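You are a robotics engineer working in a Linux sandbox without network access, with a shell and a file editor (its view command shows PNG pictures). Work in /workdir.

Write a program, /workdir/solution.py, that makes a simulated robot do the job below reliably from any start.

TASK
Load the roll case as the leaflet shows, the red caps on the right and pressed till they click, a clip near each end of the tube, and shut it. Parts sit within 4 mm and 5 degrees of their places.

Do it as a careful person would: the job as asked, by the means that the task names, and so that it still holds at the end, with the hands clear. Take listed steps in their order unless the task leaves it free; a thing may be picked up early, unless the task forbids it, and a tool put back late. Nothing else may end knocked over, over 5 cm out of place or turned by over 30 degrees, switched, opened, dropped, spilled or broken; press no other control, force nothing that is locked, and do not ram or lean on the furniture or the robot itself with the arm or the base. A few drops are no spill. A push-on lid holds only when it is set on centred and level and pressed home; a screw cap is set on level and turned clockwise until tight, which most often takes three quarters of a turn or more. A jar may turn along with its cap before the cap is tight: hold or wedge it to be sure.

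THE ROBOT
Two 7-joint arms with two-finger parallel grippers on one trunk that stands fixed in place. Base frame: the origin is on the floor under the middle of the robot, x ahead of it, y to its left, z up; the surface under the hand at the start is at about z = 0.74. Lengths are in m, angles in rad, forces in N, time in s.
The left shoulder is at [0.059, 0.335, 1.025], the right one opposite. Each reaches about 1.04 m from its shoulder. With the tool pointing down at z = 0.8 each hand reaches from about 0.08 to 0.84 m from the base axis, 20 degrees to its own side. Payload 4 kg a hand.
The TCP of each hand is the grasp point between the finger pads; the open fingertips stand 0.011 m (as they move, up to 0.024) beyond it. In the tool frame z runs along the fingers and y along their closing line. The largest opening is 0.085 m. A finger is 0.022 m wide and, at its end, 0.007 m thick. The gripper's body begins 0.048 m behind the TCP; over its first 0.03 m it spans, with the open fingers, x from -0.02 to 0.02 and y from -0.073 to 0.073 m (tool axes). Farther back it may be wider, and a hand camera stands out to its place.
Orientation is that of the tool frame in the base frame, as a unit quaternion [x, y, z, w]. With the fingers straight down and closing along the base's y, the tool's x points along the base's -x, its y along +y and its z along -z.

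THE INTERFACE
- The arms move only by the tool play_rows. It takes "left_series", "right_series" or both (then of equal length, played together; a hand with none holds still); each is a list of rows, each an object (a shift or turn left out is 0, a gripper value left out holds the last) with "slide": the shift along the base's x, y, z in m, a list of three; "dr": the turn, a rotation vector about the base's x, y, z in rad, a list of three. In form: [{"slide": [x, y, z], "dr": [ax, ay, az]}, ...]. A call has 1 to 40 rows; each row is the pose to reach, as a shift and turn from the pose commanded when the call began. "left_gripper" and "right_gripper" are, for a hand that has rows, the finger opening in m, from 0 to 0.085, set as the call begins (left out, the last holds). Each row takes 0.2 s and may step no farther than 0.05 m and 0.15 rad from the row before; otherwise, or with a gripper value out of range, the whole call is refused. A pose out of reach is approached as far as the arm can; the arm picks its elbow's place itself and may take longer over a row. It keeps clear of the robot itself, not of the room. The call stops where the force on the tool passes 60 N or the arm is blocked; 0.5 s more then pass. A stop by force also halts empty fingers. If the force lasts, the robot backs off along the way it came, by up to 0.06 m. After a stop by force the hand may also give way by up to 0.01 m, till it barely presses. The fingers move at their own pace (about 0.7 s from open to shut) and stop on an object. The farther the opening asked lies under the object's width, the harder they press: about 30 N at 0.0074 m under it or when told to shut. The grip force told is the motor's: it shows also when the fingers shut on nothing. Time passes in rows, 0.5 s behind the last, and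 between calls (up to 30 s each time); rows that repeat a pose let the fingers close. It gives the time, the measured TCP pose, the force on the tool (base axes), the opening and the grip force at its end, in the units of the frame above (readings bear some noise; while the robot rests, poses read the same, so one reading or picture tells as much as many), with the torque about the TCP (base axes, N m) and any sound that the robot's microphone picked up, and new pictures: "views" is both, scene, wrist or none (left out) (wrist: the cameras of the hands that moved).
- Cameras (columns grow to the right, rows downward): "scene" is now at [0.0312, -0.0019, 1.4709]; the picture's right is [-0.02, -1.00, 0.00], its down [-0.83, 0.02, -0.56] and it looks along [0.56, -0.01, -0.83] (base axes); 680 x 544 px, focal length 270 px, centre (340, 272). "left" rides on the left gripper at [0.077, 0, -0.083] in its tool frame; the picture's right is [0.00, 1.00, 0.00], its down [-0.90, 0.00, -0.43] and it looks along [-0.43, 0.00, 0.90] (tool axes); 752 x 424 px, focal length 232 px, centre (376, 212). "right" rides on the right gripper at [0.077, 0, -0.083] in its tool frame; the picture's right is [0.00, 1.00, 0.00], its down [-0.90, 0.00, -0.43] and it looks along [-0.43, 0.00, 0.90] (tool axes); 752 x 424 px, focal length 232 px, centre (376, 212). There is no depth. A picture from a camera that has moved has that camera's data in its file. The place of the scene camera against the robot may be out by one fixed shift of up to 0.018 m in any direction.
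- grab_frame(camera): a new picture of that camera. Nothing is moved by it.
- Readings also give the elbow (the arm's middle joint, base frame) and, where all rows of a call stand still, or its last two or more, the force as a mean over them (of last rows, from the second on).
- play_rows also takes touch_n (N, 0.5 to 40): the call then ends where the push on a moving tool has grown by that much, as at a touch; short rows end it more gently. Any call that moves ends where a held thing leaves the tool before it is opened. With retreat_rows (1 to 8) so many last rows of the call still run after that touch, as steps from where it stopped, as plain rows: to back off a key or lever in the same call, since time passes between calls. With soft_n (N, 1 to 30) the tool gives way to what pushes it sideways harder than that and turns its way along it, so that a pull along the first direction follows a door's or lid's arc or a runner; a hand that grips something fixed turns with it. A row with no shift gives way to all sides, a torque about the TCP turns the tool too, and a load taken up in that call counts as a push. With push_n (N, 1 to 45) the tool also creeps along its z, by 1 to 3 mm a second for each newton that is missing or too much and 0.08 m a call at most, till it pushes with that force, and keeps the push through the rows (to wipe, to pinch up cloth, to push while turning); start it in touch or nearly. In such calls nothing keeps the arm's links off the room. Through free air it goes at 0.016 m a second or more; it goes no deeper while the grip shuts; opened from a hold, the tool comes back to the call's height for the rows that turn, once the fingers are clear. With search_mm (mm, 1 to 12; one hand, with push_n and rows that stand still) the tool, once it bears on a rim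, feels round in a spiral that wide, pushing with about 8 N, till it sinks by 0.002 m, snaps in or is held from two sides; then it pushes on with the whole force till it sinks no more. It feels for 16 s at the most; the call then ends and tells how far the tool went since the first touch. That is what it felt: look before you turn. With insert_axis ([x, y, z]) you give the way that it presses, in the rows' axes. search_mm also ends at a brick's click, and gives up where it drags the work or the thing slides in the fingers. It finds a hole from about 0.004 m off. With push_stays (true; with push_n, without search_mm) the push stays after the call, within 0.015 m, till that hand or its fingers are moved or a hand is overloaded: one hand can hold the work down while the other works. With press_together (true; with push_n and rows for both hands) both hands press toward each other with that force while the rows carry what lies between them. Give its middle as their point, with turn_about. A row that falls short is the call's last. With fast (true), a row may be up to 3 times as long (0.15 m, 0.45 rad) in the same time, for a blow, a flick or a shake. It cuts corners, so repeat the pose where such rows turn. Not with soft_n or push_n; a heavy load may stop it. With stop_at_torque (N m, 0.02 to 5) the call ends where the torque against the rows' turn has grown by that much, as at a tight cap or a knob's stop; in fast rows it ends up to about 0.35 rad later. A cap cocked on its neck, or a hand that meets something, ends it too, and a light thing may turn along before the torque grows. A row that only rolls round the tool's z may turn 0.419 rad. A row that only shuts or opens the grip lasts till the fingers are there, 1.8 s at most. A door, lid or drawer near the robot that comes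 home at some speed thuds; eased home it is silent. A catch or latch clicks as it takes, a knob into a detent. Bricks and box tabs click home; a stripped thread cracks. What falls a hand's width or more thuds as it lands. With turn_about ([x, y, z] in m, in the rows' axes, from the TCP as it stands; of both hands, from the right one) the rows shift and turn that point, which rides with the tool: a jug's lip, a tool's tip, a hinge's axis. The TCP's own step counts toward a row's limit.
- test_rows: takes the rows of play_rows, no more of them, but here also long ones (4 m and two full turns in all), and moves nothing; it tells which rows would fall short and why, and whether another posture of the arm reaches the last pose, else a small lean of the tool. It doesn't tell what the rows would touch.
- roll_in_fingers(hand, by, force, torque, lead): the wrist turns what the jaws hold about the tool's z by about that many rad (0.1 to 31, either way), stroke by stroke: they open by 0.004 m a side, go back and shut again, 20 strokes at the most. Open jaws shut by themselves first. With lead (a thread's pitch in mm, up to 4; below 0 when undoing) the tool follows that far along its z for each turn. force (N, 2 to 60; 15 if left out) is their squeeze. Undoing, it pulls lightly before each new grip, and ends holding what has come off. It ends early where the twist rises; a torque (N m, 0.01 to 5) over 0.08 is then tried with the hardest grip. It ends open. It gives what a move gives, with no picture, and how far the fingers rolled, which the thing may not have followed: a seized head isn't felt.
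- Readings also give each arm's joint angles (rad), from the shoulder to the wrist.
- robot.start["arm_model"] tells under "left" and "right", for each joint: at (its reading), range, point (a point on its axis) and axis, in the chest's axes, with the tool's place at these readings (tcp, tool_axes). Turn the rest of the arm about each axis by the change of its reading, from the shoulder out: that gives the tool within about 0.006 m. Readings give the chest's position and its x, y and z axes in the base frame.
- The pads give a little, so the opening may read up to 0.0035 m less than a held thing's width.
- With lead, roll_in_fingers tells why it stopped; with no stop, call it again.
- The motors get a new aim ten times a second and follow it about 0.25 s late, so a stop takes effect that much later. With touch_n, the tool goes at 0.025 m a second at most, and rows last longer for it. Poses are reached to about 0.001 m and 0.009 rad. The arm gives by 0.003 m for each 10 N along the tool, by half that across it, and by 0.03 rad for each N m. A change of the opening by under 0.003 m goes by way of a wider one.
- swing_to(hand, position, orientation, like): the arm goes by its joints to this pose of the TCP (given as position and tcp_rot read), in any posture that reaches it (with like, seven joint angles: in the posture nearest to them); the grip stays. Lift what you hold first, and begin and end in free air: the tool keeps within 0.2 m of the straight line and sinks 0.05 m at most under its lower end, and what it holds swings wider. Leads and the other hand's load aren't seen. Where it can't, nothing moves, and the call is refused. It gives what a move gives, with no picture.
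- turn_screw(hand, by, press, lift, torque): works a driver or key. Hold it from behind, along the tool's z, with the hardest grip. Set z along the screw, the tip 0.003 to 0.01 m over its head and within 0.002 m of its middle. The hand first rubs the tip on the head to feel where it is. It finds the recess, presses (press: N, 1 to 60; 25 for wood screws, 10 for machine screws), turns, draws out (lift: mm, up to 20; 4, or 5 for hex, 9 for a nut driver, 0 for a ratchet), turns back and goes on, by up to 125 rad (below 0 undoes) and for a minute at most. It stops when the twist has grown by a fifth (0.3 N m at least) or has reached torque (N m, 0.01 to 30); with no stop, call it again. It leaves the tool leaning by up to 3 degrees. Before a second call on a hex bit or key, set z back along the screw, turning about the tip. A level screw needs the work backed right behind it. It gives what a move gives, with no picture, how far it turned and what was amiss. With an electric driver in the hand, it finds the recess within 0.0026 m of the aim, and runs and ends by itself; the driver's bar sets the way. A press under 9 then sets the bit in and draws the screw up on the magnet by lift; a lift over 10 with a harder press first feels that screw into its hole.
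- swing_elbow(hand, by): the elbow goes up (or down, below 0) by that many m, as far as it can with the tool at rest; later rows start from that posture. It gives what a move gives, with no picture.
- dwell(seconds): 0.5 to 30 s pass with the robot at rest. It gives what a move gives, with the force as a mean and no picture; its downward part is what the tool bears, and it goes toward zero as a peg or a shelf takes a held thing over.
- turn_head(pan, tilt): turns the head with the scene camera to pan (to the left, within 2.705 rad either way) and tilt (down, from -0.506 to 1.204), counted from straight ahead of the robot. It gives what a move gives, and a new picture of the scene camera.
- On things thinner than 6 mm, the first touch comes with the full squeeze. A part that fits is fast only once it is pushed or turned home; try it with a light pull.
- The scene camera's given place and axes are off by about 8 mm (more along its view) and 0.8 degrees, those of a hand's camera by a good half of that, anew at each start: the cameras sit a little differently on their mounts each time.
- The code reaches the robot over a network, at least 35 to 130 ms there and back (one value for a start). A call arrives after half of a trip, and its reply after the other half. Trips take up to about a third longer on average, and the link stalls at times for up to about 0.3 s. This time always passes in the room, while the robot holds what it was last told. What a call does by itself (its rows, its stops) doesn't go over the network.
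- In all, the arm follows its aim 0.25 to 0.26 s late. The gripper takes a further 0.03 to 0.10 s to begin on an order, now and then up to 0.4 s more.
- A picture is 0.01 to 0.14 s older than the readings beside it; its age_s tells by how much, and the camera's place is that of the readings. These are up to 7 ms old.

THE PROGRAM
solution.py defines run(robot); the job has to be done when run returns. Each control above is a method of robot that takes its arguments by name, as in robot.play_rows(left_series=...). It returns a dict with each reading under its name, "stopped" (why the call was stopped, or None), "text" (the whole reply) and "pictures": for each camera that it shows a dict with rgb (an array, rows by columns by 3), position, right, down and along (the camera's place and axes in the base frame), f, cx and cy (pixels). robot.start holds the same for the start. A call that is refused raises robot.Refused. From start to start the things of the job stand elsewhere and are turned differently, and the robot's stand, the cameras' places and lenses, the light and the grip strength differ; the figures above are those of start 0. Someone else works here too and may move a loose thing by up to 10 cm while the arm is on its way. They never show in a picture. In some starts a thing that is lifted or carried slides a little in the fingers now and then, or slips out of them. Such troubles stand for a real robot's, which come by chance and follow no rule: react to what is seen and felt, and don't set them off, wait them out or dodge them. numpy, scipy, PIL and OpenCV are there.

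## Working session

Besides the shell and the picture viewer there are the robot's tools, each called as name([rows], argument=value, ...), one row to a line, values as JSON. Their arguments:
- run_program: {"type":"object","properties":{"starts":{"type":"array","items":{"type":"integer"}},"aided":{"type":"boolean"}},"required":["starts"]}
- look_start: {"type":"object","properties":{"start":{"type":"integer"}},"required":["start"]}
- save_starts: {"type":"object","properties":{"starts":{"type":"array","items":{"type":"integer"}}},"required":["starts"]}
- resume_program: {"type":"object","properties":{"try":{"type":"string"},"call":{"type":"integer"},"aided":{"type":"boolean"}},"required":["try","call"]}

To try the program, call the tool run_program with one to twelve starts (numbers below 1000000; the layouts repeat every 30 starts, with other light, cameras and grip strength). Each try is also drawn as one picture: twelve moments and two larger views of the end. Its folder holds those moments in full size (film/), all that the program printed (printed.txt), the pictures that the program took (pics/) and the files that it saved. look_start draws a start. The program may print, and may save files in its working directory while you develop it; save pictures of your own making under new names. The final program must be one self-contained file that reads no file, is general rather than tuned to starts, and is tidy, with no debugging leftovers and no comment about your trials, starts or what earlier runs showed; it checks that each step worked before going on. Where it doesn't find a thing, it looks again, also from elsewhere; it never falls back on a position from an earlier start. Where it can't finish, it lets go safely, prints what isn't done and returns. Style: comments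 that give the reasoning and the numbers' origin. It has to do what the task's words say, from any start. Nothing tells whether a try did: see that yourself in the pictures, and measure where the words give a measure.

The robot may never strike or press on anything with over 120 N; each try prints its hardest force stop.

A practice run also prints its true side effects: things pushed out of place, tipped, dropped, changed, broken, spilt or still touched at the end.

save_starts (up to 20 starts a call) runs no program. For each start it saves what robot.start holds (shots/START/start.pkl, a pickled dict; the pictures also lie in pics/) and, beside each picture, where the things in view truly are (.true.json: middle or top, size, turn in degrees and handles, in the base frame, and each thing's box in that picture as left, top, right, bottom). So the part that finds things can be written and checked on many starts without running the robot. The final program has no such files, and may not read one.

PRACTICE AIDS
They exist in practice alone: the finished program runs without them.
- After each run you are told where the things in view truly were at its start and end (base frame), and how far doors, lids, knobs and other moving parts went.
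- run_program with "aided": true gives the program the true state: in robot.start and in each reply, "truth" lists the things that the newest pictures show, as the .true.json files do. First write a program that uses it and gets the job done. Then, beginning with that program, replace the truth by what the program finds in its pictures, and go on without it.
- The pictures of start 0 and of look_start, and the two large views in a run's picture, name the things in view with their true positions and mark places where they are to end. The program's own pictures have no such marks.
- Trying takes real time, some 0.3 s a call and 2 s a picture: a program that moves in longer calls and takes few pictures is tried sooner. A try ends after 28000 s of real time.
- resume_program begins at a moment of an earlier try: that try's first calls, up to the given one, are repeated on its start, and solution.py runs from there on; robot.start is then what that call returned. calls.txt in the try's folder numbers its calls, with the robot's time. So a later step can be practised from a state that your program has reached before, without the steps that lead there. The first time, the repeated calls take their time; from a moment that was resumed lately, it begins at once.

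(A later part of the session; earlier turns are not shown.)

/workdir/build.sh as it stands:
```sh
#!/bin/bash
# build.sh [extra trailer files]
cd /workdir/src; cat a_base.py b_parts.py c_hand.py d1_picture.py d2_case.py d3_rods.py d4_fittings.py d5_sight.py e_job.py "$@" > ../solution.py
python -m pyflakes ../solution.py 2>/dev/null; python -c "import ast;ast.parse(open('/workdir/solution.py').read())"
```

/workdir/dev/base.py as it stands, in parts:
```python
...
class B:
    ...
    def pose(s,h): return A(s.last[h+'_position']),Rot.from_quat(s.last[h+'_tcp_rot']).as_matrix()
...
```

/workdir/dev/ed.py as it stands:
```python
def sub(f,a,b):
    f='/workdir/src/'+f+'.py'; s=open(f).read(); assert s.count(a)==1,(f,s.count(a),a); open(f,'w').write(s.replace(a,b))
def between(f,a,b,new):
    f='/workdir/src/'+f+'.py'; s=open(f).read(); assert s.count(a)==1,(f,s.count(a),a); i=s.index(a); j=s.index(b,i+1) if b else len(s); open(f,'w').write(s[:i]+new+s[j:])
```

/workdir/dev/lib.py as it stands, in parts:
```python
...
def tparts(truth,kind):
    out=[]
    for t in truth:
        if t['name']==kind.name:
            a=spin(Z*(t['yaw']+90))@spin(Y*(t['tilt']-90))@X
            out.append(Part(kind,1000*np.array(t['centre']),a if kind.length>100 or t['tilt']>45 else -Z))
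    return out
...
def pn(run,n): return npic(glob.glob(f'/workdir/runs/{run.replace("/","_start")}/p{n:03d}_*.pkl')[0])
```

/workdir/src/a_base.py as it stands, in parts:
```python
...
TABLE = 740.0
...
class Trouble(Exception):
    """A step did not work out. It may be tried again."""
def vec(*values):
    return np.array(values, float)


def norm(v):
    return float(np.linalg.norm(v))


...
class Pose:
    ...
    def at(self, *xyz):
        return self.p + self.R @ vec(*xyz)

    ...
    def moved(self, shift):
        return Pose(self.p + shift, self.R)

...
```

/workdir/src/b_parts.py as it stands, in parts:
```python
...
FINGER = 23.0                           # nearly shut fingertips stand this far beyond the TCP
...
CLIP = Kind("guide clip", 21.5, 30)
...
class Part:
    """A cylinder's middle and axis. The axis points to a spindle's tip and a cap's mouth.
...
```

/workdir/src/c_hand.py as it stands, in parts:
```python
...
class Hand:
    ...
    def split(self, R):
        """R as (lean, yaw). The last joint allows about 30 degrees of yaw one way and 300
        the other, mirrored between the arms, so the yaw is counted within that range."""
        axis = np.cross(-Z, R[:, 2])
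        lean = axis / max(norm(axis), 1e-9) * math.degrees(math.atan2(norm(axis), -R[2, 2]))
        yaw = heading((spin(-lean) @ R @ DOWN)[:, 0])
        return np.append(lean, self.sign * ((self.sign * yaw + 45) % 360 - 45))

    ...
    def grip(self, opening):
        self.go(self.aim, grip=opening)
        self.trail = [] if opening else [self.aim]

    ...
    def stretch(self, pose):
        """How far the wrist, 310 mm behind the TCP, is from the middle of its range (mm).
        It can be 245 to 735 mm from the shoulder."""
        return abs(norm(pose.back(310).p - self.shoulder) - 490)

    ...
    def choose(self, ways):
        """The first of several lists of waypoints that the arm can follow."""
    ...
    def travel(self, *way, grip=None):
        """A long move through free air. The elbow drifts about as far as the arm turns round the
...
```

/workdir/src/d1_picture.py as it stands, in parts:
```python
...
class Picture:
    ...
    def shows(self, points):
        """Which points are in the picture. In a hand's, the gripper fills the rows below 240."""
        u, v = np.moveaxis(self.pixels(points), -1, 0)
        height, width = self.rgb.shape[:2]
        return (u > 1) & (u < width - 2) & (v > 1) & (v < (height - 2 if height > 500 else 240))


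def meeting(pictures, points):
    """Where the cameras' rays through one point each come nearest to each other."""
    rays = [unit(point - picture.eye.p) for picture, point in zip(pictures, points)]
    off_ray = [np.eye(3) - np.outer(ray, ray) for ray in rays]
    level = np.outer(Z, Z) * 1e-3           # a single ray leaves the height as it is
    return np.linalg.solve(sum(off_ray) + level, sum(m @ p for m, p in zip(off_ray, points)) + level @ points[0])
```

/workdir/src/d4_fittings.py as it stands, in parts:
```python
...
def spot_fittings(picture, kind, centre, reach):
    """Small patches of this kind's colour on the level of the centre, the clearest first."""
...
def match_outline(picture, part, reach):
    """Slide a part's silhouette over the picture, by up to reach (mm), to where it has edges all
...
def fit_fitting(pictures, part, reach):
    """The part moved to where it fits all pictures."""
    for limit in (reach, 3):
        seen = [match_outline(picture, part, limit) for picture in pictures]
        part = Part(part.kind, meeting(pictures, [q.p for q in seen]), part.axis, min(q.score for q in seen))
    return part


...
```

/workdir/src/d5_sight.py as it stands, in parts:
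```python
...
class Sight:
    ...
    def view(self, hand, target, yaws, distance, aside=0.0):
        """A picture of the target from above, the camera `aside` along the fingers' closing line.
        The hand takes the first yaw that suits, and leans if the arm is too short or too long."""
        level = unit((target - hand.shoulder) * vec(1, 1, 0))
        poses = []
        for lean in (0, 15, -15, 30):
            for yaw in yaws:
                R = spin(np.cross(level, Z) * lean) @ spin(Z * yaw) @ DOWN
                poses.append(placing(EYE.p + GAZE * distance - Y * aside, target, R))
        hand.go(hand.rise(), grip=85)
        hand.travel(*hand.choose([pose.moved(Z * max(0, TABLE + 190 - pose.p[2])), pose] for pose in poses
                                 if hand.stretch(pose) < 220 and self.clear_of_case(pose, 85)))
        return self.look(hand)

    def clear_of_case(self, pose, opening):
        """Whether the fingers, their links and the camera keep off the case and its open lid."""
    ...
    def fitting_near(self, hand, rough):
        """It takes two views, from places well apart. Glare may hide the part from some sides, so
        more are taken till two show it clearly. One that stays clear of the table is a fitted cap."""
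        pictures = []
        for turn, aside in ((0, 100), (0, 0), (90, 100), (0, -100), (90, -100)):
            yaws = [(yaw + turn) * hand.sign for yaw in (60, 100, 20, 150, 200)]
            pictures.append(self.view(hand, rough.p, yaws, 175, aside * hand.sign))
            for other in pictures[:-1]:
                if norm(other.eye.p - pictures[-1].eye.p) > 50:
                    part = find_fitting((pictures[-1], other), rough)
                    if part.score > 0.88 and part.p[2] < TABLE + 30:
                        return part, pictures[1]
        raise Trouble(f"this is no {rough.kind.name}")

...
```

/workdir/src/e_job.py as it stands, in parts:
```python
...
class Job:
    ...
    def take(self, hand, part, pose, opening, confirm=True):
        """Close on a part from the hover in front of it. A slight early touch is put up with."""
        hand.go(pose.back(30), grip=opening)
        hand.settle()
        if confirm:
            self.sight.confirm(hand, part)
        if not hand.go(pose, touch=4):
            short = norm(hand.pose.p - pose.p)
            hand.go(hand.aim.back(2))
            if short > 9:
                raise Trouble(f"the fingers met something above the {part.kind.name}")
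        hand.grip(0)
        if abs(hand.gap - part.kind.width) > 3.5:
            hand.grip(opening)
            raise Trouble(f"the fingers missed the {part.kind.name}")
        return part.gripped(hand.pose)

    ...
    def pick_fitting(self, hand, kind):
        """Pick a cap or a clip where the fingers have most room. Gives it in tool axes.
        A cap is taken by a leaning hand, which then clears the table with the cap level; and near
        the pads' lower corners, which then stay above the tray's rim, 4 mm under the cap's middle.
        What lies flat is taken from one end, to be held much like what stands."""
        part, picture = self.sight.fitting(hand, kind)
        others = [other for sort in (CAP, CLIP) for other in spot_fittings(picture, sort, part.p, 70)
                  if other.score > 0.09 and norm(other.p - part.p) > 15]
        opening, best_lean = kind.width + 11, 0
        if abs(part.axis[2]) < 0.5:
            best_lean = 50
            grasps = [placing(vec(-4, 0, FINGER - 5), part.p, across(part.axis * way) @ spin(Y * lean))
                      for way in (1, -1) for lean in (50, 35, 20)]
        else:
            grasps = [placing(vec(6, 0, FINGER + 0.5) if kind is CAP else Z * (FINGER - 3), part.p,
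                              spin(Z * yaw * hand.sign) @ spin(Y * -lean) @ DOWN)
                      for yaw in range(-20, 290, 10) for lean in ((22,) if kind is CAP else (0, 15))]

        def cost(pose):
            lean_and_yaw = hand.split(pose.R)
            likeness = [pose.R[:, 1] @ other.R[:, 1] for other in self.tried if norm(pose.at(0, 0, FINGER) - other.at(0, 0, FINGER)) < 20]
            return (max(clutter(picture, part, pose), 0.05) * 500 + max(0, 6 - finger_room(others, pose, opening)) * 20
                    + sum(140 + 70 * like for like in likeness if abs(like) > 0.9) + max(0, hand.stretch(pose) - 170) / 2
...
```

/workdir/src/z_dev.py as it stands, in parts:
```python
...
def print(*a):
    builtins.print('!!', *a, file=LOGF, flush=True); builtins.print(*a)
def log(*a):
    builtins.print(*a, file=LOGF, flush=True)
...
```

View /workdir/dev/a.png

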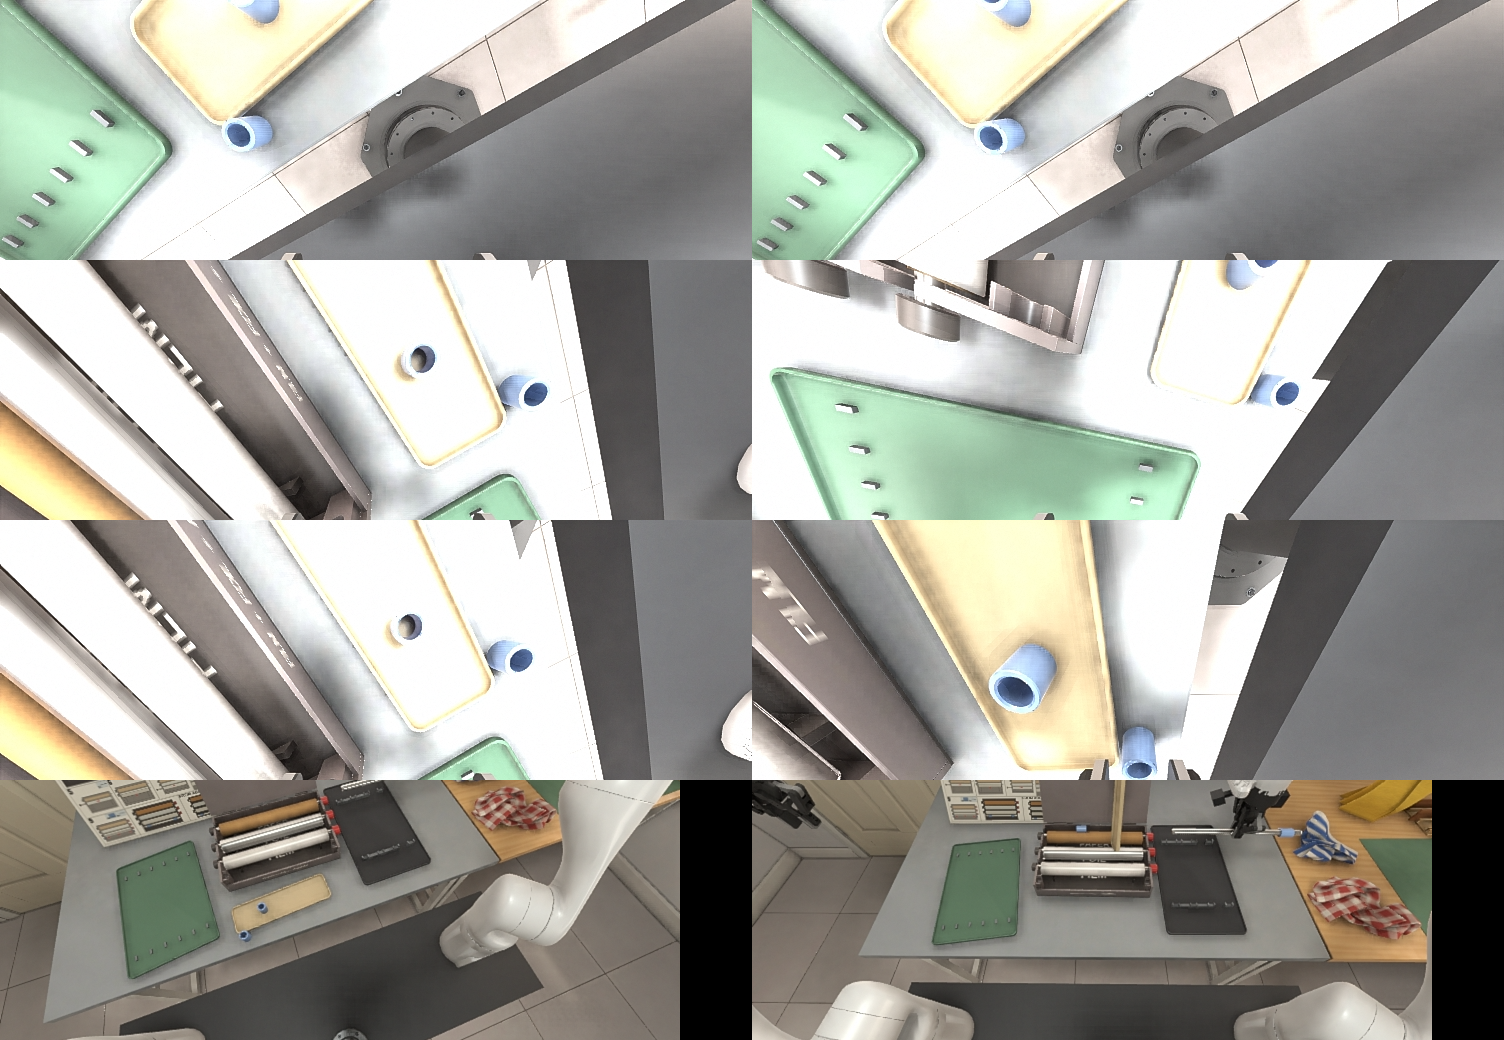

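```bash
cd /workdir; cat > dev/t43.py <<'EOF'
import glob,re,collections
G=collections.defaultdict(list)
for d in sorted(glob.glob('/workdir/runs/04[56]_start*')+glob.glob('/workdir/runs/03[4-8]_start*')):
    kind=None;prev=None
    L=open(d+'/log.txt').read().split('\n')
    for i,l in enumerate(L):
        m=re.match(r'SEE (fitting|rod) (.*?) \[',l)
        if m: kind=m[2]; err=l
        if 'confirm' in l and kind:
            g=[float(re.search(r' g([\d.-]+) ',x)[1]) for x in L[i+1:i+6] if re.match(r'[lr] #',x)]
            G[kind].append((min(g[:4]),d.split('/')[-1].replace('_start','/')))
            if kind in('guide clip','spindle cap'):
                e=[float(v) for v in re.search(r'err \[(.*?)\]',err)[1].split()]; G[kind+' zerr'].append((e[2],d.split('/')[-1].replace('_start','/')))
for k,v in G.items():
    v.sort(); print(k,len(v),v[:4],'median',v[len(v)//2][0],v[-9:])
EOF
python dev/t43.py; cat > dev/t44.py <<'EOF'
exec(open('/workdir/dev/lib.py').read())
for n in list(range(84,94))+list(range(106,111)):
    p=pn('046/103',n)
    for c in tparts(p.truth,CLIP):
        if p.shows(c.p):
            m=match_outline(p,c,4); print(n,c.p,round(float(m.score),2),(m.p-c.p)[:2],[round(float(q.score),2) for q in spot_fittings(p,CLIP,c.p,70) if norm(q.p-c.p)<15],end=' | ')
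    print()
EOF
python dev/t44.py; grep "SEE case" runs/04[56]_start103/log.txt
```

```text
parchment roll 80 [(37.2, '038/108'), (37.3, '035/76'), (37.3, '036/84'), (37.3, '037/86')] median 37.6 [(37.8, '046/302'), (37.8, '046/307'), (37.9, '038/105'), (37.9, '046/112'), (38.0, '036/81'), (38.0, '038/104'), (38.4, '038/101'), (38.5, '038/100'), (38.8, '038/108')]
roll spindle 233 [(11.2, '037/99'), (11.3, '034/67'), (11.3, '034/88'), (11.3, '036/83')] median 11.6 [(11.9, '038/108'), (11.9, '038/109'), (11.9, '045/107'), (11.9, '045/107'), (11.9, '045/254'), (11.9, '045/254'), (12.0, '038/100'), (12.0, '046/115'), (25.3, '034/63')]
aluminium foil roll 75 [(36.1, '035/72'), (36.1, '036/82'), (36.1, '046/272'), (36.2, '036/79')] median 36.4 [(36.7, '046/257'), (36.8, '037/92'), (36.8, '045/107'), (36.8, '045/242'), (36.8, '045/256'), (36.8, '045/303'), (36.9, '035/64'), (37.1, '038/105'), (37.2, '037/91')]
clear film roll 75 [(36.0, '036/70'), (36.1, '045/292'), (36.2, '034/65'), (36.2, '035/64')] median 36.4 [(36.8, '036/84'), (36.8, '037/97'), (36.9, '034/63'), (36.9, '037/86'), (36.9, '037/95'), (36.9, '037/99'), (36.9, '046/257'), (37.0, '046/234'), (37.2, '035/90')]
spindle cap 240 [(0.2, '045/241'), (23.0, '038/104'), (25.0, '036/90'), (25.1, '035/73')] median 25.9 [(37.0, '037/95'), (37.1, '038/104'), (37.4, '034/90'), (37.6, '034/90'), (45.5, '038/101'), (46.0, '046/234'), (46.4, '034/88'), (46.4, '037/91'), (46.9, '038/102')]
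spindle cap zerr 240 [(-2.6, '038/108'), (-2.2, '046/113'), (-2.1, '038/109'), (-2.0, '036/75')] median 0.0 [(1.7, '036/80'), (1.8, '036/84'), (1.8, '037/95'), (1.9, '038/104'), (2.0, '037/93'), (2.4, '034/6'), (2.6, '034/61'), (3.0, '038/104'), (3.1, '038/104')]
guide tube 80 [(13.2, '046/110'), (13.3, '036/77'), (13.3, '038/109'), (13.3, '045/107')] median 13.6 [(13.8, '036/90'), (13.8, '037/96'), (13.8, '038/101'), (13.8, '045/239'), (13.8, '046/114'), (13.9, '034/63'), (13.9, '036/78'), (13.9, '045/206'), (13.9, '046/302')]
guide clip 145 [(20.1, '035/70'), (20.3, '035/75'), (20.3, '036/90'), (20.3, '037/95')] median 21.2 [(21.8, '036/78'), (21.8, '036/85'), (21.8, '038/102'), (21.8, '038/106'), (21.8, '045/242'), (21.8, '046/114'), (21.9, '046/272'), (23.6, '046/103'), (32.8, '045/103')]
guide clip zerr 145 [(-3.2, '046/103'), (-2.1, '036/78'), (-2.0, '037/92'), (-1.7, '037/96')] median -0.2 [(1.1, '045/303'), (1.3, '035/76'), (1.3, '045/292'), (1.4, '034/88'), (1.5, '034/6'), (1.9, '036/70'), (2.3, '035/76'), (3.4, '034/6'), (3.9, '045/103')]
84 [256. 162. 755.] 1.03 [-0.04  0.12] [0.46] | 
85 [256. 162. 755.] 0.73 [ 1.22 -3.61] [0.24] | 85 [311. 106. 759.] 0.56 [ 0.46 -0.56] [0.4] | 
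86 [256. 162. 755.] 0.97 [-0.07  0.21] [0.49] | 
87 [256. 162. 755.] 0.86 [ 3.24 -2.47] [0.46] | 87 [311. 106. 759.] 0.65 [3.03 2.4 ] [0.14] | 
88 [256. 162. 755.] 0.85 [2.39 0.42] [0.54] | 
89 [256. 162. 755.] 1.2 [-0.25  0.46] [0.51] | 89 [311. 106. 759.] 0.85 [ 0.37 -0.2 ] [0.39] | 
90 [256. 162. 755.] 0.77 [ 2.6 -3.5] [0.51] | 90 [311. 106. 759.] 0.58 [ 0.39 -3.76] [0.07] | 
91 [256. 162. 755.] 0.91 [ 1.11 -4.16] [0.45] | 91 [311. 106. 759.] 0.96 [-0.52 -3.53] [0.38] | 
92 [256. 162. 755.] 0.92 [-2.31  1.07] [0.48, 0.43] | 92 [311. 106. 759.] 0.55 [ 2.03 -4.14] [0.41] | 
93 [256. 162. 755.] 0.92 [-1.94 -0.26] [0.56] | 93 [311. 106. 759.] 0.59 [ 0.07 -1.06] [0.47] | 
106 [256. 162. 755.] 1.05 [-0.    0.42] [0.46] | 
107 [256. 162. 755.] 0.76 [ 1.35 -3.94] [0.22] | 107 [311. 106. 759.] 0.59 [ 0.12 -0.34] [0.42] | 
108 [256. 162. 755.] 1.05 [-0.14  0.17] [0.46] | 
109 [256. 162. 755.] 0.92 [ 2.71 -3.12] [0.48] | 109 [311. 106. 759.] 0.62 [ 1.95 -3.6 ] [0.09] | 
110 [256. 162. 755.] 1.02 [-0.42  0.52] [0.39] | 110 [311. 106. 759.] 1.26 [0.76 0.08] [0.41] | 
runs/045_start103/log.txt:SEE case [501.6  22.5 740. ] -1.22 ([0.501, 0.022, 0.774], -1.0) [-4.2  1.5 -0.3  0.1 -0.5  0.2] [-5.5  2.8  5.6 -0.2 -0.5 -0.1] [-3.1 27.5  0. ]
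runs/046_start103/log.txt:SEE case [501.6  22.5 740. ] -1.18 ([0.501, 0.022, 0.774], -1.0) [-4.6  1.3 -0.6  0.  -0.4  0.1] [-6.3  2.4  5.9 -0.3 -0.3 -0. ] [-3.5 27.2  0. ]
```

```bash
cd /workdir; cat >> dev/t43.py <<'EOF'
print([x for x in G['spindle cap'] if 26.25<x[0]<38])
H=collections.defaultdict(list)
for d in sorted(glob.glob('/workdir/runs/04[56]_start*')+glob.glob('/workdir/runs/03[67]_start*')):
    step=None;prev=None
    for l in open(d+'/log.txt'):
        if l.startswith('STEP'): step=l.split()[1]+' '+(l.split()[2] if 'thread' in l else '')
        m=re.match(r'r #.* g([\d.-]+) ',l)
        if m:
            g=float(m[1])
            if prev and step and (step.startswith('thread') and 44<prev<48 and g<43 or step.startswith('place_cl') and 30<prev<34 and g<29): H[step].append(g)
            prev=g
for k,v in H.items(): print(k,len(v),min(v),max(v))
EOF
python dev/t43.py | tail -6
```

```text
guide clip zerr 145 [(-3.2, '046/103'), (-2.1, '036/78'), (-2.0, '037/92'), (-1.7, '037/96')] median -0.2 [(1.1, '045/303'), (1.3, '035/76'), (1.3, '045/292'), (1.4, '034/88'), (1.5, '034/6'), (1.9, '036/70'), (2.3, '035/76'), (3.4, '034/6'), (3.9, '045/103')]
[(26.3, '035/73'), (26.3, '037/91'), (26.3, '037/99'), (26.5, '045/206'), (36.3, '034/90'), (37.0, '037/95'), (37.1, '038/104'), (37.4, '034/90'), (37.6, '034/90')]
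thread_spindle parchment 48 37.4 39.1
thread_spindle aluminium 48 36.4 38.0
thread_spindle clear 48 36.6 38.4
place_clips  62 20.2 21.7
```

```bash
cd /workdir; cat > dev/e1.py <<'EOF'
exec(open('/workdir/dev/ed.py').read())
sub('e_job','''        if abs(hand.gap - part.kind.width) > 3.5:
            hand.grip(opening)
            raise Trouble(f"the fingers missed the {part.kind.name}")
''','''        # The pads give by up to 3.5 mm. A tray's rim caught along with the part adds 2 mm.
        if not part.kind.width - 3.5 < hand.gap < part.kind.width * 1.06:
            hand.grip(opening)
            raise Trouble(f"the fingers did not close on the {part.kind.name} alone")
''')
sub('e_job','''        A cap is taken by a leaning hand, which then clears the table with the cap level; and near
        the pads' lower corners, which then stay above the tray's rim, 4 mm under the cap's middle.
''','''        A cap is taken by a leaning hand, which then clears the table with the cap level. The pads'
        lower corners stay above the tray's rim, which is 10 mm high.
''')
sub('e_job','else Z * (FINGER - 3), part.p,','else Z * (FINGER - 2 + lean / 5), part.p,')
sub('d4_fittings','''    """The part moved to where it fits all pictures."""
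    for limit in (reach, 3):
        seen = [match_outline(picture, part, limit) for picture in pictures]
        part = Part(part.kind, meeting(pictures, [q.p for q in seen]), part.axis, min(q.score for q in seen))
''','''    """The part moved to where it fits all pictures, but not into the table."""
    lowest = TABLE + (abs(part.axis[2]) * part.kind.length + norm(part.axis[:2]) * part.kind.width) / 2
    for limit in (reach, 3):
        seen = [match_outline(picture, part, limit) for picture in pictures]
        x, y, z = meeting(pictures, [q.p for q in seen])
        part = Part(part.kind, vec(x, y, max(z, lowest)), part.axis, min(q.score for q in seen))
''')
sub('d5_sight','''        hand.travel(*hand.choose([pose.moved(Z * max(0, TABLE + 190 - pose.p[2])), pose] for pose in poses
                                 if hand.stretch(pose) < 220 and self.clear_of_case(pose, 85)))
''','''        hand.travel(*hand.choose([pose.moved(Z * max(0, TABLE + 190 - pose.p[2])), pose] for pose in poses
                                 if hand.stretch(pose) < 220 and self.clear_of_case(pose, 85)
                                 and min(pose.at(0, side * 50, 11)[2] for side in (1, -1)) > TABLE + 45))
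''')
sub('d5_sight','''        """A picture of the target from above, the camera `aside` along the fingers' closing line.
        The hand takes the first yaw that suits, and leans if the arm is too short or too long."""''','''        """A picture of the target from above, the camera `aside` along the fingers' closing line.
        The hand takes the first yaw that suits, and leans if the arm is too short or too long.
        The open fingertips stay above all that lies on the table."""''')
sub('d5_sight','''        for turn, aside in ((0, 100), (0, 0), (90, 100), (0, -100), (90, -100)):
            yaws = [(yaw + turn) * hand.sign for yaw in (60, 100, 20, 150, 200)]
            pictures.append(self.view(hand, rough.p, yaws, 175, aside * hand.sign))
''','''        for turn, distance, aside in ((0, 175, 100), (0, 175, 0), (0, 135, -60), (90, 135, 60), (-45, 135, 60)):
            yaws = [(yaw + turn) * hand.sign for yaw in (60, 100, 20, 150, 200)]
            pictures.append(self.view(hand, rough.p, yaws, distance, aside * hand.sign))
''')
sub('d5_sight','''more are taken till two show it clearly. One that stays clear of the table is a fitted cap."""''','''closer ones are taken till two show it clearly. A cap high over the table is on a spindle."""''')
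EOF
python dev/e1.py; sed -i 's/for d in sorted.*/for d in sorted(glob.glob("\/workdir\/runs\/046_start1[01][0-24]")+glob.glob("\/workdir\/runs\/038_start10[48]")):/' dev/t42.py; python dev/t42.py | head -30; grep -nE "^!!" -B12 runs/046_start234/log.txt | grep -E "SEE|pic|!!" | cut -c1-170;  grep -nE "^!!" -A60 runs/046_start234/log.txt | grep -E "SEE|pic|!!" | cut -c1-170
```

```text
038/104:083  cap (0.98, array([-1.6,  0.1,  3.8]), 2)  101
038/104:089  cap (1.12, array([-0.9,  0. ,  1.6]), 2)  99
038/104:095  cap (1.0, array([-0.2,  1.6,  1.6]), 17)  103
038/108:109  cap (0.48, array([-1.8,  1.4, -6.8]), 49)  101
038/108:112  cap (0.49, array([-2.6,  2.3, -8.2]), 40)  102
038/108:122  cap (0.53, array([ 0.9,  1.8, -8.7]), 31)  101
038/108:124  cap (0.48, array([-1.6,  2.1, -8.4]), 55)  122
665-  pic 67 right fittingnear
668-  pic 68 right fittingnear
669-SEE fitting spindle cap [ 430.  -165.5  749.6] [-0. -0. -1.] err [ 0.  -0.5 -0.4] 1.04
676-  pic 69 right confirm
677:!! the spindle cap has been moved
677:!! the spindle cap has been moved
689-  pic 70 scene followcase
690-SEE fitcase 0 [0. 0.] 0.0 0.984
692-  pic 71 scene fitting
697-  pic 72 right fittingnear
702-  pic 73 right fittingnear
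703-SEE fitting spindle cap [ 361.5 -188.2  749.6] [-0. -0. -1.] err [-0.5 -0.2 -0.4] 1.05
708-  pic 74 right confirm
717-  pic 75 scene checkcase
718-SEE fitcase 0 [0. 0.] 0.0 0.971
```

```bash
cd /workdir; ./build.sh z_dev.py
```

```text
(no output)
```

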